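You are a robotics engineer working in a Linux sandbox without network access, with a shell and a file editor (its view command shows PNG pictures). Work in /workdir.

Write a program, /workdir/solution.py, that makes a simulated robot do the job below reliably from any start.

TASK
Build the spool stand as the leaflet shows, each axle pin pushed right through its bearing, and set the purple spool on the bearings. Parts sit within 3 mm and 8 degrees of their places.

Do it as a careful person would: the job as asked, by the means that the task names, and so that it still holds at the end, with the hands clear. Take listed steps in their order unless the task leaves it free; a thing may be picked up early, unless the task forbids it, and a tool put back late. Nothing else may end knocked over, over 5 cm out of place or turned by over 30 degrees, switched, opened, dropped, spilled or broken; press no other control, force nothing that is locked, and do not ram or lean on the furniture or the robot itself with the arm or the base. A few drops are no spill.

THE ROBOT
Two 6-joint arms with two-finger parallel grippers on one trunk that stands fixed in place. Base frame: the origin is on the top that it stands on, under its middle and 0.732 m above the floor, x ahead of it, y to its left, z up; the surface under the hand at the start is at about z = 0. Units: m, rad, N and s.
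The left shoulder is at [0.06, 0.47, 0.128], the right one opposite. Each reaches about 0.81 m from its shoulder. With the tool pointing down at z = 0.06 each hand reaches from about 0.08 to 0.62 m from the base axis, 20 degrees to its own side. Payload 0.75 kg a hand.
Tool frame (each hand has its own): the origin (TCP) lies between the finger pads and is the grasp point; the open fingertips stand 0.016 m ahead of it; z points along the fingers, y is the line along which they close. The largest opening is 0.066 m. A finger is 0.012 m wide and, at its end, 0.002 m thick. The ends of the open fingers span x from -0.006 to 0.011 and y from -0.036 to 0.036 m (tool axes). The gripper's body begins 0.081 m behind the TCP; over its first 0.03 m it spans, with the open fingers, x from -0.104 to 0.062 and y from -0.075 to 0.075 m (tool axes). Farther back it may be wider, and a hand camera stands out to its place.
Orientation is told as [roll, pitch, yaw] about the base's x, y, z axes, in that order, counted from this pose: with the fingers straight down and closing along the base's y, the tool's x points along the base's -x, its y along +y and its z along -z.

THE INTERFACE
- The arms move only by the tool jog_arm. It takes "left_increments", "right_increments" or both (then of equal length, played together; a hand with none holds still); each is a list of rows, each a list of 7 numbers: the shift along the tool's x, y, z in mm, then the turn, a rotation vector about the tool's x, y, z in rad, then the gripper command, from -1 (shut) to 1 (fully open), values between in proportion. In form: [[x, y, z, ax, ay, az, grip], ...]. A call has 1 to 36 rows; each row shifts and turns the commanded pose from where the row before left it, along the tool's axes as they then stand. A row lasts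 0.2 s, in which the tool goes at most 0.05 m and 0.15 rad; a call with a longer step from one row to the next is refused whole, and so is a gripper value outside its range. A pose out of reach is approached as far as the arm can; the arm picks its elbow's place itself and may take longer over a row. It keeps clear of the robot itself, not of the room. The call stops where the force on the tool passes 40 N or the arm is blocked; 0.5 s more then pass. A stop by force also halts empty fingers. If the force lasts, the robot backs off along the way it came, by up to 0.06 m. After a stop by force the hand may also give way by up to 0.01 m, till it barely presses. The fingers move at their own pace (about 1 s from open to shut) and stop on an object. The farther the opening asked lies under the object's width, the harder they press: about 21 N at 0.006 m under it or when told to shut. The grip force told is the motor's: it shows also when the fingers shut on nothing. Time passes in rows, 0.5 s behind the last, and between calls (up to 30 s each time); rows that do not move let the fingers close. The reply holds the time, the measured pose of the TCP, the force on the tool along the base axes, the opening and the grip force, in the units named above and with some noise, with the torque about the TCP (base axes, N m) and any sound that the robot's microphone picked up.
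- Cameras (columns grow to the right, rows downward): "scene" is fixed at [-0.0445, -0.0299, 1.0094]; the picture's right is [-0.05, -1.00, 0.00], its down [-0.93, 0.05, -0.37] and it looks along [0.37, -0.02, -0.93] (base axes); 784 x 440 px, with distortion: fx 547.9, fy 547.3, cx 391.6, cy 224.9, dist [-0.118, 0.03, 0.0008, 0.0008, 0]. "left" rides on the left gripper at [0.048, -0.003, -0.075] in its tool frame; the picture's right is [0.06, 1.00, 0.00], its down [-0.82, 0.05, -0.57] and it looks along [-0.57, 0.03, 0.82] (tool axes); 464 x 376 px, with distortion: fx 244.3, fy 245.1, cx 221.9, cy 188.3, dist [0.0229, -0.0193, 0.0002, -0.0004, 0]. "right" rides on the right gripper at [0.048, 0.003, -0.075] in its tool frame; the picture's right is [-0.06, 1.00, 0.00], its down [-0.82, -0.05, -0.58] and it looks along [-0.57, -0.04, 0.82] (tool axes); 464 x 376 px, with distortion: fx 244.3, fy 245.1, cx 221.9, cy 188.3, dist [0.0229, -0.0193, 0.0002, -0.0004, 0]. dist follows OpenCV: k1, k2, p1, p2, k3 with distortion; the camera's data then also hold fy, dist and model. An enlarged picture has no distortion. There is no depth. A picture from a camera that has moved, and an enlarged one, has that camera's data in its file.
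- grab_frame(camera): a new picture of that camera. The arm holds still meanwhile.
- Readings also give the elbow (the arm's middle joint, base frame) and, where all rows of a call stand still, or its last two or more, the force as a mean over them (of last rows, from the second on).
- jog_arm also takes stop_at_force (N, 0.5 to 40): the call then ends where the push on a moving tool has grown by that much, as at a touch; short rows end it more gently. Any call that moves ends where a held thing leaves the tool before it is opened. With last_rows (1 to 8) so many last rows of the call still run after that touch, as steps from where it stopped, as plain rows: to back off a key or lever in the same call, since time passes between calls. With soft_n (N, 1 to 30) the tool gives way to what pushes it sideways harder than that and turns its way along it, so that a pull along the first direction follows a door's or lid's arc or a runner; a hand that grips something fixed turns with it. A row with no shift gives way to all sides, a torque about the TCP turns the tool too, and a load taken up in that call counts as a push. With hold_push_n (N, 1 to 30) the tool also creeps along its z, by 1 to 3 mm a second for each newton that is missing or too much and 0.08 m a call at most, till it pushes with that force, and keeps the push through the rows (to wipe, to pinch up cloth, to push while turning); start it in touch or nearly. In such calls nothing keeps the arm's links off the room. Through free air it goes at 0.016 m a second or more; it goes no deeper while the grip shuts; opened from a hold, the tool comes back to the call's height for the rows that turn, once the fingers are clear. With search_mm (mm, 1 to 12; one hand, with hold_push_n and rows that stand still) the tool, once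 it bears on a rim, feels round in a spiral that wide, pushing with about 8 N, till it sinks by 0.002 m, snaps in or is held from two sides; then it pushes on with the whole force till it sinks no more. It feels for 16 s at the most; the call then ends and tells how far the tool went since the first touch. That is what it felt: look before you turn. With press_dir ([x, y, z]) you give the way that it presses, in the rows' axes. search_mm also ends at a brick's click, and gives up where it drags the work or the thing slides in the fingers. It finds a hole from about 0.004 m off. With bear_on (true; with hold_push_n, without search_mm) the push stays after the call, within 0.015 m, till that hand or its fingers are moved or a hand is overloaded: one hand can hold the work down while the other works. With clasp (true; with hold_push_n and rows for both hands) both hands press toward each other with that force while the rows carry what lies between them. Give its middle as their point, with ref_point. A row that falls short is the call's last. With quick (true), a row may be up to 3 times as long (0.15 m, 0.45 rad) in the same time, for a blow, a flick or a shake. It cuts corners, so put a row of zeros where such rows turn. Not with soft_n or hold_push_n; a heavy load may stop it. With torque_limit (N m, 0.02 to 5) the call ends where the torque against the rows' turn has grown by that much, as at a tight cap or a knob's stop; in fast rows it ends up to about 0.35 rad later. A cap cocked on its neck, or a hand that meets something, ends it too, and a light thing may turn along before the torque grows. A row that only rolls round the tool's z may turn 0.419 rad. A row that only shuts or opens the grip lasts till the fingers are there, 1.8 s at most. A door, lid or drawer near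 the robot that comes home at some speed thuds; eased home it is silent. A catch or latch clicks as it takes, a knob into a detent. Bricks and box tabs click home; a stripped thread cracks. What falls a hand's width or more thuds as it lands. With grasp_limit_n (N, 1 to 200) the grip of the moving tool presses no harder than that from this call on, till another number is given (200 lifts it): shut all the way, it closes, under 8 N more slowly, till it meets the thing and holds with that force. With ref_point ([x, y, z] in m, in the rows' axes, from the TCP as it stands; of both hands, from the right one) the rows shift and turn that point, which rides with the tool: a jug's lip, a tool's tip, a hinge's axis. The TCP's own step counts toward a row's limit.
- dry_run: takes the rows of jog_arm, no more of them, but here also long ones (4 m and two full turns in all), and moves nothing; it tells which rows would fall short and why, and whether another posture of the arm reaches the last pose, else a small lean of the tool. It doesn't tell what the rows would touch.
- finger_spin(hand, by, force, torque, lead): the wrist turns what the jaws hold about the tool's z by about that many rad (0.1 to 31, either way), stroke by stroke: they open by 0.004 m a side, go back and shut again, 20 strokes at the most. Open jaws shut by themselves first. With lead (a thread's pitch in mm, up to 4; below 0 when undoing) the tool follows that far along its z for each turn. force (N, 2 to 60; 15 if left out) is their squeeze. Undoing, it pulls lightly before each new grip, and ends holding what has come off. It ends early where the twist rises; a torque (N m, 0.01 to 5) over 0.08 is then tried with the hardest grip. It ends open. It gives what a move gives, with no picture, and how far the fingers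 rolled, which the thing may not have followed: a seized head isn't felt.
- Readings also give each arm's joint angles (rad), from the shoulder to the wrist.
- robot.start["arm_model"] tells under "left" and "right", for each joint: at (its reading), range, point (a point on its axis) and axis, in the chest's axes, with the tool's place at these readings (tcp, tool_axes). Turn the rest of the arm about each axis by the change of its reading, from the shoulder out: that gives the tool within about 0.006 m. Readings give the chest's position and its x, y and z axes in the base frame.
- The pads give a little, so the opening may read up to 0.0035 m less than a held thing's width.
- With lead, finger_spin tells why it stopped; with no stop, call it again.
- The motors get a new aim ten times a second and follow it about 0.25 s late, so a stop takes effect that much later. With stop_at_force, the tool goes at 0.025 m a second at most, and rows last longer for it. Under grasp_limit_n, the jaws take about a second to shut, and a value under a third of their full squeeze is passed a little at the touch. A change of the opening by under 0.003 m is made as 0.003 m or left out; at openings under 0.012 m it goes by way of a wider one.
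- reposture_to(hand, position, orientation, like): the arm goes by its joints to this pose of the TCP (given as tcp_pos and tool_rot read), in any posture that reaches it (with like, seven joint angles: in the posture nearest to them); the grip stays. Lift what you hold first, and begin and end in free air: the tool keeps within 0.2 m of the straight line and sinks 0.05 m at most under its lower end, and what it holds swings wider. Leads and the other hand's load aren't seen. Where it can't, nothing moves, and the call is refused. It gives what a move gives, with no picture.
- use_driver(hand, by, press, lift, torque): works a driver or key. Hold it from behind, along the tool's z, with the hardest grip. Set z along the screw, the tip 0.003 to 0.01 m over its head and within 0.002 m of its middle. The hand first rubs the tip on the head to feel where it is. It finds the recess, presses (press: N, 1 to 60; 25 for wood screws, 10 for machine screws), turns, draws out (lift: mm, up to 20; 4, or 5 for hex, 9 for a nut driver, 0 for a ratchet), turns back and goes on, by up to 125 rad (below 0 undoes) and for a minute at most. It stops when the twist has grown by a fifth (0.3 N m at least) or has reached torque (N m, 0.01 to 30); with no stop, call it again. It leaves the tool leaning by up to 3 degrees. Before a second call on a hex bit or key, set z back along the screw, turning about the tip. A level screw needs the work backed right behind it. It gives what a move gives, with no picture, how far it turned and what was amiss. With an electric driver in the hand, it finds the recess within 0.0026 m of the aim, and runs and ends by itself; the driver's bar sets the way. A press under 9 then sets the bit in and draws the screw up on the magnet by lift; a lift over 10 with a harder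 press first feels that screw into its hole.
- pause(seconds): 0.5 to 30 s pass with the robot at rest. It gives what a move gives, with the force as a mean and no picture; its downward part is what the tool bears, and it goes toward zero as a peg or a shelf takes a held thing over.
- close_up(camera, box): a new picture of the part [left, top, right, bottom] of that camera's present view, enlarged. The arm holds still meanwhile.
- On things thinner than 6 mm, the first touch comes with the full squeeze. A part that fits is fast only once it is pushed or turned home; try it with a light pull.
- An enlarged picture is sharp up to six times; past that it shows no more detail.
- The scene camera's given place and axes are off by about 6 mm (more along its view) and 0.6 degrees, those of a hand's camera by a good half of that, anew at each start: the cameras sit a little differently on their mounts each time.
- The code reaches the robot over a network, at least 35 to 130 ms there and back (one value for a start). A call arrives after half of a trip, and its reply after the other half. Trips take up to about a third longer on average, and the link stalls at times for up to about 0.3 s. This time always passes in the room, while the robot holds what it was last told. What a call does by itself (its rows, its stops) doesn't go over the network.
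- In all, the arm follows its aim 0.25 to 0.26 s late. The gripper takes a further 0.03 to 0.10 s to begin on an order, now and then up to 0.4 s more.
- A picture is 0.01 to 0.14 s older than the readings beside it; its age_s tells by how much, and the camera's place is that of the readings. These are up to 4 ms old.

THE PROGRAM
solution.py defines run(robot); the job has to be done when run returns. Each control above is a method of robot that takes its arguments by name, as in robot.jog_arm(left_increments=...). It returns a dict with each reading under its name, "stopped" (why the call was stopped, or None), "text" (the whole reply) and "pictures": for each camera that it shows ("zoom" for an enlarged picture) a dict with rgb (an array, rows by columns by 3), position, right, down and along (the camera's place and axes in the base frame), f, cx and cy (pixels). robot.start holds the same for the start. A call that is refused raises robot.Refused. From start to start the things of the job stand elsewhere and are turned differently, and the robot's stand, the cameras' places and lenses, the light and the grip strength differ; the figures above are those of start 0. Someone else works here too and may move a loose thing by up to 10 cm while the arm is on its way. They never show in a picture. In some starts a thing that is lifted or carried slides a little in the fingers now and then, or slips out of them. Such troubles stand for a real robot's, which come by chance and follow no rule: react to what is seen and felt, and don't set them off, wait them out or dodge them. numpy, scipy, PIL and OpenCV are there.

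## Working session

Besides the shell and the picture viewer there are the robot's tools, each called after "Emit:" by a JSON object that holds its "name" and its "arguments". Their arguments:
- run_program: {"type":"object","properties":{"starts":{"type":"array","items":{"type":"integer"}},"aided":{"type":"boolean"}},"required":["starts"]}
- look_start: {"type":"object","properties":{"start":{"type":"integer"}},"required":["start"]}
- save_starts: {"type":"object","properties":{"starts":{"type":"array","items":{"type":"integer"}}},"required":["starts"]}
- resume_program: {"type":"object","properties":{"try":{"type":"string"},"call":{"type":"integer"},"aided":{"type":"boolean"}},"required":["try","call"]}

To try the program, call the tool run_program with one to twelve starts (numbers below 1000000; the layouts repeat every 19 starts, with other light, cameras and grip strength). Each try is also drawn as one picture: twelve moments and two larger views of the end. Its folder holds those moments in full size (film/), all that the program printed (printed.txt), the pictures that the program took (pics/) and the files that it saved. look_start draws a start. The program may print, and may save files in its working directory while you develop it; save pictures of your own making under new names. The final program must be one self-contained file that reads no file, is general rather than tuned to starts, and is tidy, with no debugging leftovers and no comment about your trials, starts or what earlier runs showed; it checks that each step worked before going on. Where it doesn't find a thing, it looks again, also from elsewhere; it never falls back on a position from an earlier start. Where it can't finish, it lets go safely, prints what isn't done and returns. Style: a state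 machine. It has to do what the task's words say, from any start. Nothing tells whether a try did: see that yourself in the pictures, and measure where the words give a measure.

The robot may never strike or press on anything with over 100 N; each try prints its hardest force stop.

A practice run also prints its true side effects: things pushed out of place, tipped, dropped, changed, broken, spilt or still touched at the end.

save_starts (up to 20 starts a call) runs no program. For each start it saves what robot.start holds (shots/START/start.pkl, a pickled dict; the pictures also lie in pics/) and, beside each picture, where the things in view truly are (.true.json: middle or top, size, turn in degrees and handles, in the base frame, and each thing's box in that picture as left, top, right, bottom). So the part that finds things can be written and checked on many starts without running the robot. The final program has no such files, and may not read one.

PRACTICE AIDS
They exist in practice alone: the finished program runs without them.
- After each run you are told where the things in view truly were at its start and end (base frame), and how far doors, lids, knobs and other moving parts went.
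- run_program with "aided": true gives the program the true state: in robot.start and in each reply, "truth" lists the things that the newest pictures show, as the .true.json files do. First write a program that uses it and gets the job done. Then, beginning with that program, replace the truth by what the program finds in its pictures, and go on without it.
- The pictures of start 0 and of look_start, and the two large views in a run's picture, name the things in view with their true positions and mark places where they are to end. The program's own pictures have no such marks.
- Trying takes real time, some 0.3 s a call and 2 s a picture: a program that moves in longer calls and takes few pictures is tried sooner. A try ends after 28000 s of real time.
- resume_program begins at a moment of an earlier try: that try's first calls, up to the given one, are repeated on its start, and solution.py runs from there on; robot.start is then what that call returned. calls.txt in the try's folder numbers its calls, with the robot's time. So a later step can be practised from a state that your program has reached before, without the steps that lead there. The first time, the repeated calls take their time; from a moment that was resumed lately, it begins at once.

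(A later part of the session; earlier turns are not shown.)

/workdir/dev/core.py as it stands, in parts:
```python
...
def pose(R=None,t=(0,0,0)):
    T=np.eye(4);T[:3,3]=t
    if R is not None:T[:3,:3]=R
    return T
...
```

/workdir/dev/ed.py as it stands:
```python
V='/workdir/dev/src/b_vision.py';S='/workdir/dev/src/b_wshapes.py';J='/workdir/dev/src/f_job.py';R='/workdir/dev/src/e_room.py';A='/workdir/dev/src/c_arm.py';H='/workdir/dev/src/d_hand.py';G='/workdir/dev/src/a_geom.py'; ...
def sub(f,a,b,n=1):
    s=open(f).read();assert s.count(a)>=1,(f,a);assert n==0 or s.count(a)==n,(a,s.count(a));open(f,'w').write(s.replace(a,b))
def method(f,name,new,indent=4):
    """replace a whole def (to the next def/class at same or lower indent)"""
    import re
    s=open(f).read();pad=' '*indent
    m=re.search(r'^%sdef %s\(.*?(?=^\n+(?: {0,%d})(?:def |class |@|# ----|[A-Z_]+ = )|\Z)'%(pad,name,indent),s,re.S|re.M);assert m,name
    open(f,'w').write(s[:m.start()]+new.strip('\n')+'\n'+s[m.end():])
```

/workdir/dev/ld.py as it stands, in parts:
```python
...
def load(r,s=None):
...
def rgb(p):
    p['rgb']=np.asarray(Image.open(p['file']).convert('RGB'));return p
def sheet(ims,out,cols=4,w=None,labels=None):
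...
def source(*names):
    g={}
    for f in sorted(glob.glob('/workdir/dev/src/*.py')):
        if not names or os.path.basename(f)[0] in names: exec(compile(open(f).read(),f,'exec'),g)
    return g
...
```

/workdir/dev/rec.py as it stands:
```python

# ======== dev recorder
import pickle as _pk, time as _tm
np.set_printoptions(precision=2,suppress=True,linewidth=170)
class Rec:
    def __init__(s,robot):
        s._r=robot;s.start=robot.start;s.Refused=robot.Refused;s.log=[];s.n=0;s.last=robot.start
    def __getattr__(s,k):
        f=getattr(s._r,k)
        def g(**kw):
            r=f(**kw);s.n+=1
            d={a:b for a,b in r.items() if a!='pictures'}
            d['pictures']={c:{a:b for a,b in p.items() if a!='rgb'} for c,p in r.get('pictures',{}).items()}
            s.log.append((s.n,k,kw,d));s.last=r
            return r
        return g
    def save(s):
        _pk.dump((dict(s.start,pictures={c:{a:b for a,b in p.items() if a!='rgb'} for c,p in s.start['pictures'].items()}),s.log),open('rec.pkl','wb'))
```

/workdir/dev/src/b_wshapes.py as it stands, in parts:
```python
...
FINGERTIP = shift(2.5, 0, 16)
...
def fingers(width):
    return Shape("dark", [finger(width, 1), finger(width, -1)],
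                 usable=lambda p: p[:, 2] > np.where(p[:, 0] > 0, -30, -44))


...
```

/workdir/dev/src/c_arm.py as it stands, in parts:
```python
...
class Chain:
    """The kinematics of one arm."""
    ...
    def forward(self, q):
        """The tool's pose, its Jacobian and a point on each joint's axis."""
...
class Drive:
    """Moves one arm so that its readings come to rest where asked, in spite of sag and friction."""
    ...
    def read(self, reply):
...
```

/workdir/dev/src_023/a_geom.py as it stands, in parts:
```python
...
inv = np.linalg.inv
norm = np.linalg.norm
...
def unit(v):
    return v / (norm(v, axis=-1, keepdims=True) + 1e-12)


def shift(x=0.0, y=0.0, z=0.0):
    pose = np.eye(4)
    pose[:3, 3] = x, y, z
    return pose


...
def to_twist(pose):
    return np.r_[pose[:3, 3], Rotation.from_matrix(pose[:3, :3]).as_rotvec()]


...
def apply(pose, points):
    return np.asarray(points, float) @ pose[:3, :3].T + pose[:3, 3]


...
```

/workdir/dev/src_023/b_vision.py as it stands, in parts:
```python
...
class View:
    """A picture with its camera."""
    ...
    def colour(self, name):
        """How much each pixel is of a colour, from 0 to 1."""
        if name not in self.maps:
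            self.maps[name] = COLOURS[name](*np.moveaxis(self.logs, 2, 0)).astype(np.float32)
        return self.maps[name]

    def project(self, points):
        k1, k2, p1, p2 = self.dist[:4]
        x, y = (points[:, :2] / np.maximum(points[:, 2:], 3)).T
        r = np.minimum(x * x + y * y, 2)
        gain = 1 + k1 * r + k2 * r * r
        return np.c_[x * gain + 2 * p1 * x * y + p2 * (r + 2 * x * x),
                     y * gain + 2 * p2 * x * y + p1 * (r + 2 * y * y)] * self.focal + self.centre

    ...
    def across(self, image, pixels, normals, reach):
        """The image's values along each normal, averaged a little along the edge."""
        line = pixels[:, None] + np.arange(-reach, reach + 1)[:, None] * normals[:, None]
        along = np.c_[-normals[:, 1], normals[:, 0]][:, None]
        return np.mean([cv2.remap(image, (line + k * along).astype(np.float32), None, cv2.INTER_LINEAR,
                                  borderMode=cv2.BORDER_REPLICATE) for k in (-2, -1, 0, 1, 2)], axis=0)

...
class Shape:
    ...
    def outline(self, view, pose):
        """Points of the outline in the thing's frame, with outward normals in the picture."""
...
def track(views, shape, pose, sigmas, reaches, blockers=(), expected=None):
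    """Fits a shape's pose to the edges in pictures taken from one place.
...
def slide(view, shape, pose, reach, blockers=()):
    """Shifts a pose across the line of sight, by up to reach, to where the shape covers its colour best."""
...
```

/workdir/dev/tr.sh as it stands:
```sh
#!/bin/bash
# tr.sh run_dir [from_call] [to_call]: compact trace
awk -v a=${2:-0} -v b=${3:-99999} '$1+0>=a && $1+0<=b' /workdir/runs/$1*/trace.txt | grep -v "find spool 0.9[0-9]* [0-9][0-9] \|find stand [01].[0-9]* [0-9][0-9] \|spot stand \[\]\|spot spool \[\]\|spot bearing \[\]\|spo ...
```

View /workdir/runs/025_start16/film.png

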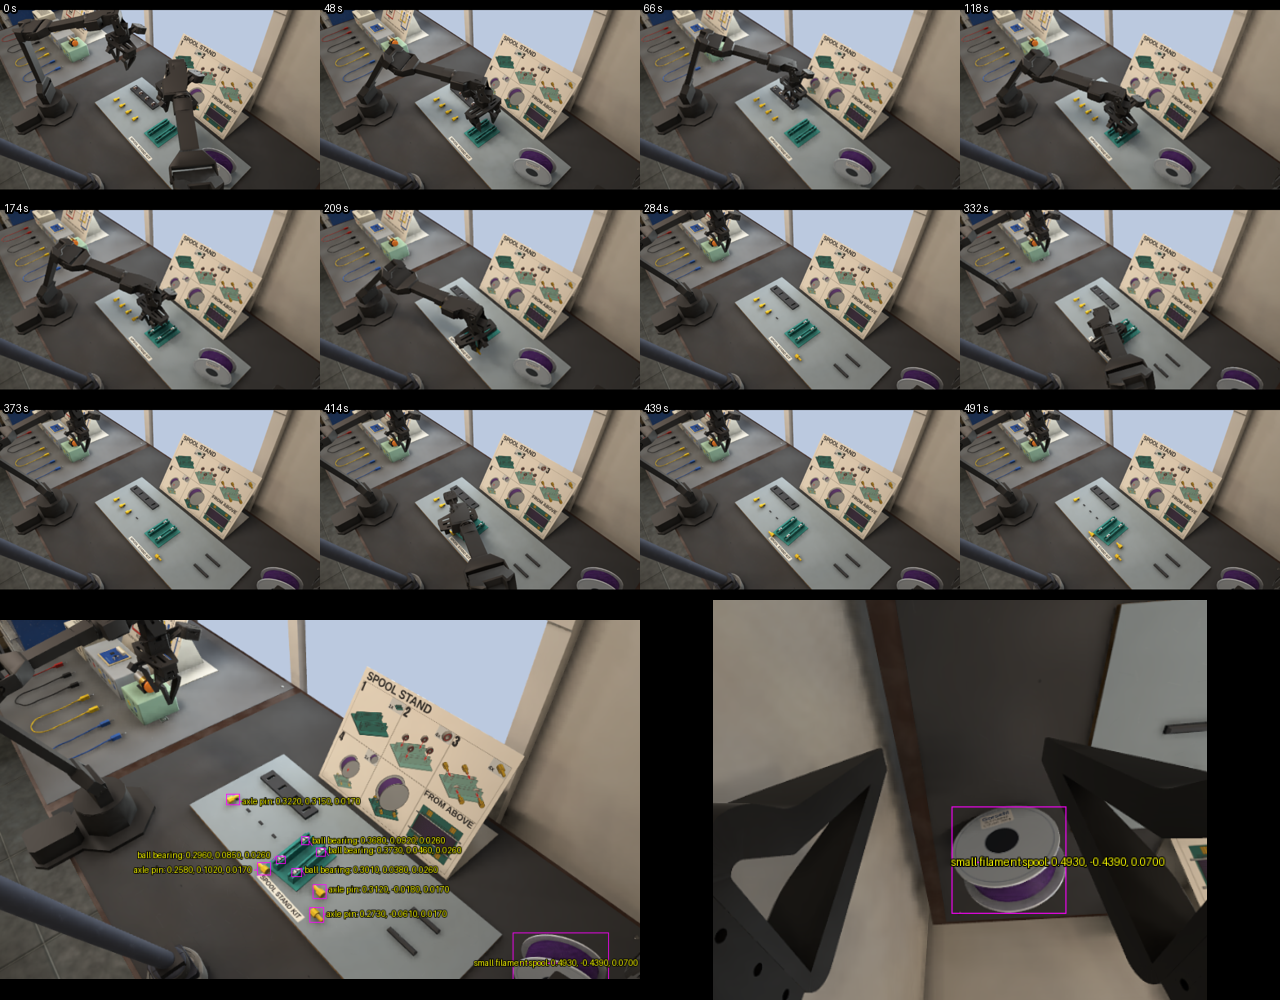

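```bash
cd /workdir/dev; grep -h "fingers " ../runs/025_start*/trace.txt ../runs/024_start{2,15}/trace.txt | sed 's/  */ /g; s/\[ /[/g; s/\. /  /g;s/  */ /g' | paste - - ; ./tr.sh 025_start16 0 32 | cut -c1-140; grep -n "spool" ../runs/025_start16/trace.txt | awk '$0!~/\[\]/' | sed 's/  */ /g' | cut -c1-100 | sed -n '1p;8,18p'
```

```text
14 fingers True [8.4 -0.1 -6.9 -0.1 -0.2 -0.5]	24 fingers True [-0.7 -3.6 0.8 0.4 -0.1 -0.1]
14 fingers True [0.3 -2.3 -3.9 0.2 -0.4 -0.3]	24 fingers True [-0.6 0.2 2.9 0.5 -0.4 0.5]
14 fingers True [0.4 0.2 2.4 0 -0.4 -0.3]	24 fingers True [2.3 0.6 -0.7 0.5 -0.4 -0.1]
14 fingers True [2.2 2.2 3.9 -0.2 -0.1 -0.1]	24 fingers True [1.2 -0.3 1.8 0 -0.6 0.3]
14 fingers True [3.1 -4.6 -4.9 0.1 -0.3 -0 ]	24 fingers True [-0.7 -2.4 0.7 0.4 -0.8 0.2]
14 fingers True [1.2 1.8 0.2 -0.8 0.1 -1.9]	24 fingers True [3.7 -3.7 -1.7 -0.1 -0.3 0.5]
141 !! Trouble('the fingers did not get down to the part')	160 !! Trouble('the fingers did not get down to the part')
179 !! Trouble('the fingers did not get down to the part')	198 !! Trouble('the fingers did not get down to the part')
14 fingers True [-0.1 -1.6 0.3 0 -0.6 0.1]	24 fingers True [-2.2 1.1 0.1 0.1 -0.3 0.2]
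14 fingers True [6.6 2 -6.2 -0.2 -0.3 -0.3]	24 fingers True [-1.3 -2 -2.7 0.1 -0.2 0.4]
14 fingers True [-4.1 -4.4 4.7 -0.1 -0.6 0 ]	24 fingers True [-0.2 -1 2.2 0.5 -0.2 0.1]
14 fingers True [1.7 0.1 -1.5 -0.3 -0.4 0.1]	24 fingers True [1.3 -0.8 -0.6 0.3 -0.4 0.3]
14 fingers True [2.6 2.8 2.6 -0.1 -0.5 -0.4]	24 fingers True [-0 -0.6 3.6 0.3 -0.2 0.2]
14 fingers True [5.7 3.3 -8.8 -0.2 -0.5 -0.2]	24 fingers True [0.7 0.5 0.7 -0 -0.5 -0 ]
0 SURVEY None t 0.0
5 find_board 0.6637471 0
5 GET_BEARINGS None t 
7 find stand 0.89 599 at [369.7 25 -1 0.2 1.5 -0.8] moved [6.8 18.7 -10 0.2 1.5 -0.6]
8 find stand 0.94 1536 at [370 25 -1.4 0.5 1.1 -0.9] moved [0.3 -0 -0.3 0.2 -0.4 -0.1]
10 find stand 0.99 521 at [374.8 24.2 11.8 -0.1 0.6 -0.9] moved [2.7 3.6 2.8 -0.1 0.6 -0.7]
11 find stand 0.99 1431 at [374 24.4 12 -0 0.1 -0.9] moved [-0.8 0.1 0.2 0.1 -0.5 -0 ]
13 find stand 0.9 543 at [368.9 22.6 8.6 0.1 0.3 -0.5] moved [-0.6 -4.3 -0.4 0.1 0.3 0.1]
14 find stand 0.9 1182 at [369 22.5 8.6 0 0.1 -0.5] moved [0.1 -0.1 0.1 -0.1 -0.1 -0 ]
14 fingers True [1.2 1.8 0.2 -0.8 0.1 -1.9]
14 calibrated right [17 -13 -10 -21 2 -11.] [367.9 27.1 9 0 0 -1.1]
17 find stand 0.98 583 at [366.7 18.8 15.3 -1.9 1.3 -0.4] moved [3.8 12.4 6.3 -1.9 1.3 -0.2]
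18 find stand 0.93 1437 at [366.2 18.7 14.9 -1.9 1.3 -0.4] moved [-0.5 -0.1 -0.3 0.1 0 0 ]
20 find stand 0.89 505 at [360.9 21.8 6.8 0.2 0.1 -0.9] moved [-7.5 -2.3 -2.2 0.2 0.1 -0.2]
21 find stand 0.95 1303 at [361 22 7.1 0.4 0 -0.9] moved [0.2 0.2 0.4 0.2 -0.1 -0 ]
23 find stand 0.83 501 at [365.1 26.1 10 0.5 0.2 -0.9] moved [3.9 0.6 1 0.5 0.2 0 ]
24 find stand 0.92 1232 at [365 26.3 10 0.5 0.3 -0.8] moved [-0.1 0.1 -0.1 -0 0.2 0.1]
24 fingers True [3.7 -3.7 -1.7 -0.1 -0.3 0.5]
24 calibrated left [23 1 -1 -48 6 31.] [361.3 24.8 9 0 0 -0.2]
24 agreed left [13 0 -1 -47 7 21.] [365.4 27.7 9 0 0 -0.1]
24 agreed right [21 -14 -9 -20 2 -17.] [365.5 28.2 9 0 0 -0.6]
25 SEARCH None t 
27 rack [432.59 237.58 9 ]
29 spot bearing [(435, 270, 20, 0), (435, 222, 20, 0), (435, 318, 20, 0), (435, 174, 20, 0)]
30 LOCATE left t 
4:5 find spool 0.94 49 at [ 378.4 -262. 79.1 0. -0. -70.9] moved [-0.6 0.5 0.1 0. -0. -0.9]
115:112 find spool 0.94 48 at [ 381.2 -240.4 79.1 0. -0. -71. ] moved [-0.3 0.5 0.1 0. -0. -1. ]
130:129 find spool 0.9 46 at [ 381.2 -240.3 79.1 0. -0. -70.9] moved [-0.3 0.5 0.1 0. -0. -0.9]
143:148 find spool 0.96 48 at [ 501.5 -446.6 70. 0.1 -0. -72.7] moved [-2. -0.6 0. 0.1 -0. -2.7]
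146:149 find spool 0.92 47 at [ 500. -441.8 70. 0.1 -0. -72.6] moved [-1.7 -0.4 0. 0.1 -0. -2.6]
159:167 find spool 0.94 48 at [ 499.7 -440.6 70. 0.1 -0.1 -72.8] moved [-1.9 -0.5 0. 0.1 -0. -2.8]
162:168 find spool 0.94 48 at [ 499.6 -440.6 70. 0.1 -0. -72.8] moved [-2. -0.4 0. 0.1 -0. -2.8]
175:186 find spool 0.94 48 at [ 499.6 -440.6 70. 0.1 -0. -72.9] moved [-1.8 -0.4 0. 0.1 -0. -2.9]
178:187 find spool 0.94 48 at [ 499.6 -440.5 70. 0.1 -0. -72.8] moved [-1.7 -0.4 0. 0.1 -0. -2.8]
191:205 find spool 0.92 47 at [ 499.7 -440.6 70. 0.1 -0.1 -72.9] moved [-1.8 -0.4 0. 0.1 -0. -2.9]
194:206 find spool 0.94 48 at [ 499.6 -440.5 70. 0.1 -0.1 -72.8] moved [-2. -0.4 0. 0.1 -0. -2.8]
206:224 find spool 0.94 48 at [ 499.6 -440.4 70. 0.1 -0. -72.8] moved [-2. -0.4 0. 0.1 -0. -2.7]
```

```bash
cd /workdir/dev; export OMP_NUM_THREADS=1; sed -n 30,60p ld.py; cat > t_fing.py <<'X'
from ld import *
import cv2,sys
g=source();globals().update({k:v for k,v in g.items() if k[0]!='_'})
def tw(T): return (to_twist(T)*[1,1,1,57.3,57.3,57.3]).round(1)
def data(r,s,name):
    st,log,P=load(r,s);ch=Chain(st,name);ps=[p for p in P if p['camera']==name and not p['zoom']][:3]
    vs=[View(rgb(p)) for p in ps];p=ps[0];d=Drive.__new__(Drive);d.name=name;d.chain=ch;d.read(p['last'])
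    return vs,inv(inv(ch.forward(d.q)[0])@vs[0].pose)@FINGERTIP,d.width
if __name__=='__main__':
    vs,E,w=data(25,16,'right');shape=fingers(w);sig=[6,6,6,.01,.01,.01];ims=[]
    for v in vs:
        for dz in(-14,-7,0,7,14):
            p=shift(*unit(E[:3,3])*dz)@E
            f=track([v],shape,slide(v,shape,p,12),sig,[5,4,3,2.1,1,1],expected=E);print(dz,round(f.support,2),f.count,tw(inv(E)@f.pose),end=' | ')
        print()
        f=track([v],shape,slide(v,shape,E,12),sig,[5,4,3,2.1,1,1],expected=E);im=(np.sqrt(v.rgb/255)*255).astype(np.uint8)
        for x,y in v.project(apply(f.pose,shape.outline(v,f.pose)[0])): cv2.circle(im,(round(x),round(y)),1,(255,0,0),-1)
        ims.append(im)
    sheet(ims,'/tmp/a.png',3)
X
python3 t_fing.py | sed 's/  */ /g'
```

```text
    for f in sorted(glob.glob('/workdir/dev/src/*.py')):
        if not names or os.path.basename(f)[0] in names: exec(compile(open(f).read(),f,'exec'),g)
    return g
if __name__=='__main__':
    # ld.py run start cols width idx...
    st,log,P=load(sys.argv[1],sys.argv[2]);ii=[int(a) for a in sys.argv[5:]] or range(len(P))
    sheet([rgb(P[i])['rgb'] for i in ii],'/tmp/a.png',int(sys.argv[3]),int(sys.argv[4]) or None,[f"{i} c{P[i]['call']} {P[i]['camera']}" for i in ii])
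-14 0.99 148 [-2.1 5.8 9.1 -0.2 -0.1 -0.4] | -7 0.93 173 [ 1.1 2.6 -0.5 -0.2 0.1 -1.6] | 0 0.93 173 [ 1.1 2.6 -0.5 -0.2 0.1 -1.6] | 7 0.66 133 [ 0.7 3.6 -3.2 -0. -0.1 0.5] | 14 0.24 53 [-10.7 3.4 -11.7 -0. 0. -0. ] | 
-14 0.96 182 [ 1.1 2.6 -0.8 -0.4 -0. -1.7] | -7 0.96 182 [ 1.1 2.6 -0.8 -0.4 -0. -1.7] | 0 0.95 180 [ 1.1 2.6 -0.8 -0.4 -0. -1.7] | 7 0.99 147 [-2.1 5.9 9.1 -0.2 -0.1 -0.3] | 14 0.99 147 [-2.1 5.9 9.1 -0.2 -0.1 -0.3] | 
-14 0.95 143 [-2.1 5.8 9. -0.2 -0.1 -0.4] | -7 0.9 170 [ 1.1 2.6 -0.5 -0.2 0.1 -1.6] | 0 0.95 143 [-2.1 5.8 9. -0.2 -0.1 -0.4] | 7 0.66 132 [ 0.7 3.6 -3.3 0. -0.1 0.5] | 14 0.95 143 [-2.1 5.8 9. -0.2 -0.1 -0.4] | 
```

View /tmp/a.png

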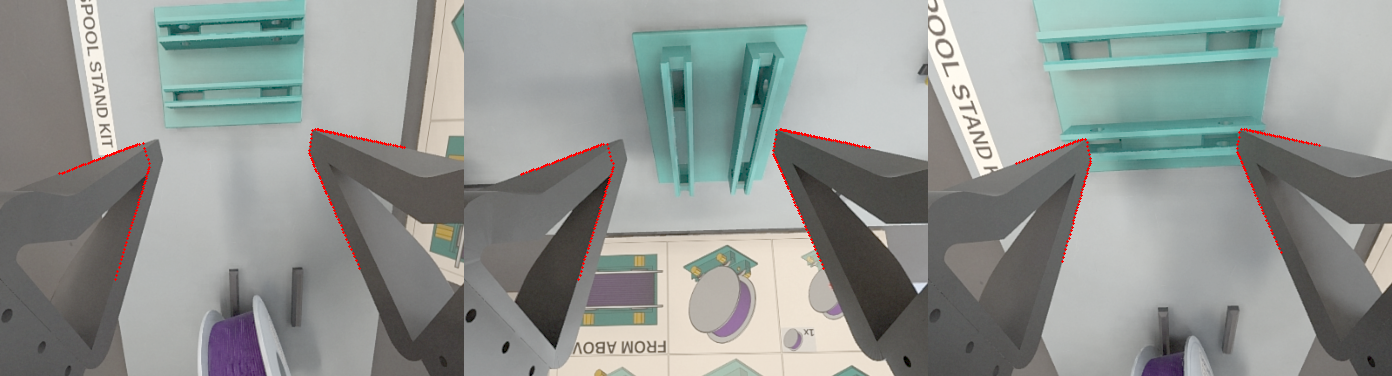

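```bash
cd /workdir/dev; export OMP_NUM_THREADS=1; cat > /tmp/a.py <<'X'
import sys;sys.path.insert(0,'/workdir/dev')
from t_fing import *
import time
for r,s in [(25,k) for k in(16,1,4,7,10,12,13,14,17,18)]+[(24,2),(24,15),(22,0),(22,11),(18,9),(16,5)]:
  for name in('right','left'):
    vs,E,w=data(r,s,name);shape=fingers(w);sig=[6,6,6,.01,.01,.01];C=[];t=time.time()
    for v in vs:
        for dz in(-15,-10,-5,0,5,10,15):
            p=shift(*unit(E[:3,3])*dz)@E
            f=track([v],shape,slide(v,shape,p,12),sig,[5,4,3,2.1,1,1],expected=E)
            if f.support<.7 or any(norm(f.pose[:3,3]-c[2][:3,3])<1.5 for c in C): continue
            pts,n,_=shape.outline(v,f.pose);px=v.project(apply(f.pose,pts))
            out=-np.mean([u.across(u.colour('dark'),px,n,6)[:,8:].mean() for u in vs])
            f=track(vs,shape,f.pose,sig,[1,1],expected=E);C.append((out,f.support,f.pose))
    C.sort(key=lambda c:-c[0]-c[1]);print(s,name[0],' | '.join(f"{c[0]-C[0][0]:.2f} {c[1]:.2f} {tw(inv(E)@c[2])[[0,1,2,5]]}" for c in C[:3]))
print(time.time()-t)
X
python3 /tmp/a.py | sed 's/  */ /g'
```

```text
16 r 0.00 0.98 [-2.1 5.9 9.2 -0.4] | -0.21 0.92 [ 1. 2.6 -0.3 -1.9]
16 l 0.00 0.97 [ 3.8 -4.8 -2.2 0.4] | -0.25 0.90 [ 7. -1.3 -12.4 1.8] | -0.22 0.82 [ 7.3 -8.3 -12.9 -1.2]
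1 r 0.00 0.96 [ 7.2 0.5 -7.4 -0.5] | 0.01 0.74 [ 6.1 1.6 -4.4 -0.2]
1 l 0.00 0.98 [ 0.2 -3.3 1.1 -0.1] | -0.25 0.92 [ 3.7 0.2 -9.2 1.7]
4 r 0.00 0.99 [-5.8 -4.5 4.3 -0. ] | -0.25 0.94 [-1.4 -7.6 -7.4 -2.1]
4 l 0.00 0.97 [-0.1 0.2 2.3 0. ] | -0.16 0.89 [ 3. -3.3 -6.9 -1.8] | -0.23 0.93 [ 3.8 3.5 -8.7 1.8]
7 r 0.00 0.93 [ 0.7 1.1 -1.9 0. ] | -0.18 0.83 [ 4.4 -2.4 -12.4 -1.7]
7 l 0.00 0.98 [ 2.5 -1.1 -0.8 0.2] | -0.24 0.92 [ 6.2 2.3 -11.7 1.9] | -0.19 0.87 [ 5.6 -4.6 -10.1 -1.5]
10 r 0.00 0.98 [ 1.1 -1.6 -4.1 -0.4]
10 l 0.00 0.98 [-0.6 -0.6 2.5 0.5] | -0.26 0.92 [ 3.1 2.8 -8.4 2.3] | -0.23 0.84 [ 2.5 -4. -6.6 -1.2]
12 r 0.00 0.96 [-0.4 0.1 2.1 -0.3] | -0.19 0.88 [ 3.2 -3.3 -8.6 -2. ]
12 l 0.00 0.98 [ 2.8 1.3 -0.4 -0.1] | -0.24 0.90 [ 6.7 4.7 -12.1 1.6] | -0.21 0.83 [ 5.7 -2.2 -9.4 -1.7]
13 r 0.00 0.97 [ 1.5 1.4 3.9 -0.1] | -0.24 0.82 [ 5. -1.9 -6.9 -1.6]
13 l 0.00 0.99 [1.7 0.1 1.7 0.3] | -0.30 0.91 [ 5.4 3.4 -9.3 1.8] | -0.26 0.81 [ 4.8 -3.4 -7.7 -1.3]
14 r 0.00 0.95 [ 2.3 -4.6 -5.3 -0.1] | -0.21 0.86 [ 6.5 -7.9 -17.4 -2. ]
14 l 0.00 0.97 [ 0.1 -2.4 0.4 0.2] | -0.25 0.88 [ 3.8 1.1 -10. 1.9]
17 r 0.00 0.93 [-0.6 -2.5 0.7 -0. ] | -0.26 0.76 [ 2.4 1. -7.9 1.7]
17 l 0.00 0.97 [-2.1 2.3 0.8 0.2] | -0.17 0.87 [ 0.9 -1.2 -7.9 -1.8] | -0.23 0.92 [ 2. 5.5 -10.6 2.3]
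18 r 0.00 0.94 [ 5.6 3. -6.5 -0.3] | -0.22 0.88 [ 8.8 -0.6 -16.8 -1.7]
18 l 0.00 0.97 [-0.5 -1.9 -2.4 0.4] | -0.28 0.92 [ 3.3 1.6 -12.9 2.3]
2 r 0.00 0.99 [ 1.2 2.6 2.6 -0.4] | -0.25 0.93 [ 4.5 -0.8 -7.3 -1.8]
2 l 0.00 0.99 [ 0.5 -0.4 3.8 0.2] | -0.23 0.93 [ 4.3 2.9 -7.4 1.9] | -0.41 0.83 [ 6.8 -0.5 -15.6 0.3]
15 r 0.00 0.90 [ 7. 2.3 -8.6 -0.2] | -0.21 0.75 [ 10.6 -1.3 -19.6 -1.9]
15 l 0.00 0.95 [-0.3 0.6 0.7 -0. ] | -0.21 0.91 [ 3.5 3.8 -10.3 1.7] | -0.16 0.85 [ 2.8 -3. -8.5 -1.8]
0 r 0.00 0.97 [-1.3 0. 1.7 -0.1] | -0.15 0.80 [ 2.5 -3.4 -9.2 -2.1]
0 l 0.00 0.97 [ 4.1 -2.3 -2.2 0.1] | -0.20 0.91 [ 7.5 1.3 -12.8 1.7] | -0.18 0.87 [ 7.4 -5.8 -12.5 -1.5]
11 r 0.00 0.94 [ 2.7 -0.3 -4.2 -0.3] | -0.14 0.84 [ 6.5 -3.9 -15.2 -2.1]
11 l 0.00 0.96 [ 0.9 -1.8 2.4 0.2] | -0.25 0.90 [ 4.5 1.6 -8.2 1.8] | -0.22 0.82 [ 4.3 -5.2 -7.6 -1.6]
9 r 0.00 0.98 [-2.1 -1.6 7.6 -0.2] | -0.19 0.92 [ 1.8 -4.7 -3.4 -1.8] | -0.29 0.82 [ 1.1 1.6 -1.7 1.3]
9 l 0.00 0.96 [ 2. -2.9 1.6 0.2] | -0.23 0.92 [ 5.4 0.6 -8.5 1.8] | -0.20 0.86 [ 5.4 -6.3 -8.5 -1.5]
5 r 0.00 0.98 [-3.5 0.5 4.5 -0.5] | -0.18 0.87 [ 0.3 -2.8 -6.1 -2.3]
5 l 0.00 0.94 [-3.6 0.8 7.1 0.4] | -0.17 0.86 [-0.4 -2.5 -2.2 -1.3] | -0.26 0.90 [ 0.4 3.9 -4.1 2.1]
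1.0838828086853027
```

```bash
cd /workdir/dev; export OMP_NUM_THREADS=1; cat > /tmp/e.py <<'X'
import sys;sys.path.insert(0,'/workdir/dev')
from ed import *
method(H,'find_fingers','''
    def find_fingers(self, views):
        """Measures where the fingertips are in the camera's frame; their true outline has the most light round it."""
        shape, expected, sigmas = fingers(self.width), inv(self.mount) @ FINGERTIP, [6, 6, 6, 0.01, 0.01, 0.01]

        def merit(fit):
            points, normals, _ = shape.outline(views[0], fit.pose)
            pixels = views[0].project(apply(fit.pose, points))
            return fit.support - np.mean([view.across(view.colour("dark"), pixels, normals, 6)[:, 8:] for view in views])

        starts = [shift(*unit(expected[:3, 3]) * farther) @ expected for farther in range(-15, 16, 5)]
        fits = [track([view], shape, slide(view, shape, start, 12), sigmas, [5, 4, 3, 2.1, 1, 1], expected=expected)
                for view in views for start in starts]
        fit = max((fit for fit in fits if fit.support > 0.7), key=merit, default=None)
        if fit:
            self.tip_in_camera = track(views, shape, fit.pose, sigmas, [1, 1], expected=expected).pose
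        return fit is not None
''')
X
python3 /tmp/e.py; ./tr.sh 025_start12 338 392 | cut -c1-130 | grep -v "go \|grip\|settle"; grep -c LOCATE ../runs/025_start12/trace.txt; echo; ./tr.sh 025_start17 415 479 | grep "offset\|!!\|go " | cut -c1-100;  grep -B6 "out of reach" ../runs/025_start17/trace.txt | sed 's/  */ /g' | cut -c1-120; grep -B5 "no clear" ../runs/025_start4/trace.txt | sed 's/  */ /g' | cut -c1-120
```

```text
339 LOCATE right t 
341 find spool 1.0 118 at [197.5 -320.4 79.7 0 -0 -80.6] moved [-0.1 -0.4 0.7 0 0 -0.6]
341 GRASP right t 
345 WATCH_STAND right t 572.0
346 find spool 0.98 109 at [197.7 -321.5 102.9 0.6 -0.3 -80.9] moved [-0.8 0.2 1.4 0.3 0 -0.4]
348 find stand 0.82 363 at [220.2 -25 7.2 0.5 0.3 0.8] moved [-0.5 4.2 -1.8 0.5 0.3 0 ]
348 SET_SPOOL right t 
350 find stand 0.93 253 at [220.6 -25.5 7.7 0.5 0.1 1 ] moved [-0.1 0.7 -1.3 0.5 0.1 0.1]
351 find spool 0.93 175 at [223.2 -31.3 116 1.2 -0.1 2.3] moved [1.1 -3.7 -3 1.5 -0 1.2]
351 spool offset [2.22 -3.86 18.7 ]
354 find stand 0.95 187 at [220.8 -25.9 7.9 0.4 0 0.9] moved [0.2 0.2 -1.1 0.4 0 -0.1]
355 find spool 0.92 183 at [221.1 -26.7 111.3 0.2 0.1 0.9] moved [0.9 -0.4 -0.6 0.2 0 0 ]
355 spool offset [0.2 -0.28 13.66]
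357 find stand 0.96 146 at [220.6 -25.8 8 0.2 0.3 1 ] moved [-0.1 0.5 -1 0.2 0.3 0.1]
358 find spool 0.88 180 at [219.6 -24.4 99.3 0 -0.2 1.2] moved [-1.5 2.7 1.6 0.1 -0 0.5]
358 spool offset [-1.42 1.61 1.65]
360 CHECK_SPOOL right t 592.4
361 find stand 0.96 143 at [220.7 -26 7.9 0.3 0.2 1.1] moved [-0 -0.1 -1.1 0.3 0.2 0.1]
362 find spool 0.88 191 at [219.9 -23.4 97.6 0.9 -0.2 1.1] moved [0.3 0.9 -1.7 0.9 0 -0.1]
362 spool offset [-1.02 3.83 -0.01]
362 !! Trouble('the spool does not sit on the bearings')
362 RECOVER right t 
366 SURVEY right t 601.8
370 LOCATE left t 
372 find spool 0.48 54 at [223.8 -30.6 79.2 -0.1 -0 1.4] moved [4.9 -3 0.2 -0.1 -0 1.4]
374 find spool 0.48 47 at [223.8 -31.5 79.2 -0.1 0 1.6] moved [4 -2.5 0.2 -0.1 0 1.6]
377 find spool 0.52 54 at [209.1 -31.1 79.3 -0.1 -0 0.1] moved [-4.7 -2.9 0.3 -0.1 -0 0.1]
378 LOCATE right t 
381 find spool 0.62 55 at [223.3 -23.1 79 0 0 -0.9] moved [2.8 -2.2 0 0 0 -0.9]
382 LOCATE right t 
384 find spool 0.62 55 at [223.1 -22.9 79 0 0 -0.9] moved [2.5 -2 0 0 0 -0.9]
385 LOCATE right t 
387 find spool 0.61 54 at [223.4 -22.9 79 0 -0 -0.9] moved [2.8 -2.2 0 0 -0 -0.9]
388 LOCATE right t 
390 find spool 0.62 55 at [223.1 -22.9 79 0 0 -0.9] moved [2.6 -2 0 0 0 -0.9]
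391 LOCATE right t 
115

422 go [0.9 0.5 2 0.4 -0.4 0 ] w 49.7 [0.4 1.5 -3.5]
428 spool offset [1.47 -4.75 20.75]
431 spool offset [0.62 -0.12 9.84]
432 go [1.2 0.2 -7.6 -0.7 0.2 0 ] w 49.7 [-1.7 -5 -2.1]
434 spool offset [-0.92 2.2 4.7 ]
438 spool offset [0.59 2.04 11.26]
441 spool offset [0.88 0.13 10.16]
442 go [-0.2 -0.5 -9.8 -1 0.4 -0.1] w 49.7 [-7 -21.2 -10.5]
444 spool offset [0.51 2.11 7.15]
448 spool offset [0.93 1.66 11.9 ]
452 spool offset [0.24 -0.05 9.78]
453 go [0.4 -0.7 -7.2 -0.6 0.1 0 ] w 49.7 [-0.9 -2.1 -1.9]
453 !! Trouble('the spool does not get down to the bearings')
455 go [-0.3 0.5 0.2 0.3 -0 0 ] w 49.7 [-7 -21.8 -14.9]
466 spool offset [0.68 -2.62 19.73]
469 spool offset [-0.22 0.13 12.86]
470 go [0.6 -0.1 -6.2 -0.7 0.1 0.2] w 49.7 [-1.7 -1.4 -1.5]
472 spool offset [-0.87 2.01 3.8 ]
476 spool offset [-3.18 2.54 3.26]
336 find spool 0.97 31 at [ 256.2 -208. 79. 0. 0. 0.8] moved [-0.4 0.1 0. 0. 0. 0.8]
336 ASSIGN left t 
336 LOCATE left t 
339 spot pin [(179, 315, 17, -90)]
339 find pin 1.0 175 at [178.6 315.1 16.3 -0.6 1.5 -90.4] moved [-0. 0.1 -0.3 -1.3 0.6 -0.3]
339 GRASP left t 
340 !! Trouble('the left hand stopped: out of reach')
147 ASSIGN left t 
147 LOCATE right t 
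151 spot pin [(163, 111, 17, -90)]
151 find pin 1.0 180 at [162.4 111.2 15. -1.4 -0.1 -89.9] moved [ 0.1 -0.1 -1.6 -0.9 -1. 0.1]
151 GRASP right t 
151 !! Trouble('no clear way for the right hand')
--
176 ASSIGN left t 
176 LOCATE right t 
180 spot pin [(112, 47, 17, 30)]
180 find pin 1.0 181 at [112.3 47.5 15.9 0.9 -1.8 30.6] moved [-0. 0.1 -0.7 0.4 -1.9 0.6]
180 GRASP right t 
180 !! Trouble('no clear way for the right hand')
```

```bash
cd /workdir; ls; wc -l dev/src/*; cat dev/mk.sh; cat dev/res.sh; cat dev/dbg.py
```

```text
__pycache__
dev
pics
runs
shots
solution.py
start0
  104 dev/src/a_geom.py
  356 dev/src/b_vision.py
  200 dev/src/b_wshapes.py
  224 dev/src/c_arm.py
   99 dev/src/d_hand.py
  104 dev/src/e_room.py
  851 dev/src/f_job.py
 1938 total
#!/bin/bash
# mk.sh probe.py : sources + recorder + probe -> solution.py
cd /workdir; cat $(ls dev/src/*.py | grep -v "${2:-NONE}") dev/rec.py $1 > solution.py; python3 -m py_compile solution.py
#!/bin/bash
# res.sh RUN_startS call ['extra python (indented 4)'] : build a solution that resumes from a checkpoint
cd /workdir; cat dev/dbg.py > /tmp/res.py; cat >> /tmp/res.py <<X
def main(robot):
    Job.MOST_TROUBLES=4;job,state=restore(robot,'$1',$2)
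$3
    job.run(state)
X
dev/mk.sh /tmp/res.py

# ======== dev tracing
import functools as _ft, traceback as _tb, os as _os
_LOG=open('trace.txt','w');_R=[None]
def tw(T): return (to_twist(T)*[1,1,1,57.3,57.3,57.3]).round(1)
def log(*a): print(_R[0].n,*a,file=_LOG,flush=True)
_NM={id(STAND):'stand',id(PIN):'pin',id(PIN_HEAD):'head',id(BEARING):'bearing',id(SPOOL):'spool'}
def _wrap(cls,name,after):
    f=getattr(cls,name)
    @_ft.wraps(f)
    def g(self,*a,**k):
        r=f(self,*a,**k);after(self,r,*a,**k);return r
    setattr(cls,name,g)
_FITS=[]
def _find(s,r,shape,place,*a,**k):
    log('   find',_NM.get(id(shape),'?'),round(float(r.support),2),r.count,'at',tw(r.place),'moved',tw(inv(place)@r.place))
    _FITS.append((_R[0].n,_NM.get(id(shape),'?'),r.pose,s.camera,s.blockers))
_wrap(Look,'find',_find)
_wrap(Look,'spot',lambda s,r,shape,*a,**k: log('   spot',_NM[id(shape)],[(*p[:3,3].round().astype(int).tolist(),'up' if abs(p[2,1])>.7 else round(np.degrees(heading(p)))) for p in r]) if shape not in(STAND,SPOOL) or not r else None)
_wrap(Drive,'settle',lambda s,r,t,*a,**k: log('   settle',r,(gap(s.tip(),t)*[1,1,1,57,57,57]).round(1),'q',s.q))
_wrap(Drive,'bear_down',lambda s,r,f: log('   bear',s.force,_R[0].last.get(s.name+'_mean force'),tw(s.tip())[:3]))
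_wrap(Drive,'grip',lambda s,r,o: log('   grip',round(o),'->',round(s.width,1)))
_wrap(Drive,'go',lambda s,r,t,*a,**k: log('   go',(gap(s.tip(),t)*[1,1,1,57,57,57]).round(1),'w',round(s.width,1),s.force) if not k.get('free',True) else None)
_wrap(Hand,'find_fingers',lambda s,r,v: log('   fingers',r,tw(inv(FINGERTIP)@s.mount@s.tip_in_camera)))
_wrap(Crew,'calibrate',lambda s,r,h: log('  calibrated',h.name,(h.state[:6]*1e3).round(),tw(h.stand)))
_wrap(Hand,'agree',lambda h,r,*a: log('  agreed',h.name,(h.state[:6]*1e3).round(),tw(h.stand)))
_wrap(Crew,'find_cradle',lambda s,r,h: log('  cradle',r is not None and tw(inv(s.room.stand.place)@r)))
_wrap(Job,'see_pin_and_stand',lambda s,r,h: log('  pin in hand',tw(inv(h.held))[:3],'tip at hole',apply(inv(r)@h.tip()@h.held,[0,SHAFT_LENGTH,0]).round(1),tw(inv(r)@h.tip()@h.held)[3:]))
_wrap(Job,'spool_offset',lambda s,r,*a: log('  spool offset',r[1]))
_wrap(Crew,'find_rack',lambda s,r: log('  rack',r))
def _trace(name):
    f=globals()[name]
    def g(*a,**k):
        r=f(*a,**k);log('  ',name,r[0] if isinstance(r,tuple) else r,np.round(getattr(a[0],'shares',0),2));return r
    globals()[name]=g
for _n in('shows_seated_bearing','find_chocks','find_board'): _trace(_n)
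import io as _io,types as _ty
_CK={}
class _P(_pk.Pickler):
    def persistent_id(s,o):
        if isinstance(o,Rec): return ('robot',)
        if isinstance(o,np.ndarray): return ('none',) if o.size>100000 else None
        if isinstance(o,_ty.FunctionType) and o.__name__=='<lambda>': return ('none',)
        if isinstance(o,_ty.MethodType): return ('method',o.__name__)
        if isinstance(o,type) and o.__name__=='Refused': return ('refused',)
        if isinstance(o,(type,Shape)):
            for k,v in globals().items():
                if v is o: return ('g',k)
def _checkpoint(job,name):
    b=_io.BytesIO();_P(b).dump(job.__dict__);_CK.setdefault(_R[0].n,(name,b.getvalue()))
def restore(robot,run,call):
    import glob
    name,b=_pk.load(open(glob.glob(f'/workdir/runs/{run}')[0]+'/ck.pkl','rb'))[call];job=Job.__new__(Job)
    class U(_pk.Unpickler):
        def persistent_load(s,p): return {'robot':lambda:robot,'none':lambda:None,'method':lambda:getattr(job,p[1]),'refused':lambda:robot.Refused,'g':lambda:globals()[p[1]]}[p[0]]()
    job.__dict__.update(U(_io.BytesIO(b)).load());robot.n=call
    return job,getattr(job,name)
def _state(name):
    f=getattr(Job,name)
    @_ft.wraps(f)
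    def g(self):
        log(name.upper(),self.hand and self.hand.name,'t',_R[0].last.get('t',''))
        _checkpoint(self,name)
        try: return f(self)
        except Exception as e: log('  !!',repr(e));raise
    setattr(Job,name,g)
for _n in 'survey get_bearings search choose assign square_pin put_back locate grasp park_spool seat_bearing check_bearing relay insert_pin press_pin hold_stand watch_stand check_pin set_spool check_spool recover topple_pin inspect finish'.split():
    if hasattr(Job,_n): _state(_n)
def run(robot):
    robot=_R[0]=Rec(robot)
    try: main(robot)
    except Exception: log(_tb.format_exc());print(_tb.format_exc()[-900:])
    finally: robot.save();_pk.dump(_CK,open('ck.pkl','wb'));_pk.dump(_FITS,open('fits.pkl','wb'));print('calls',robot.n)
def main(robot):
    Job.MOST_TROUBLES=6;job=Job(robot);job.run(job.survey)
```

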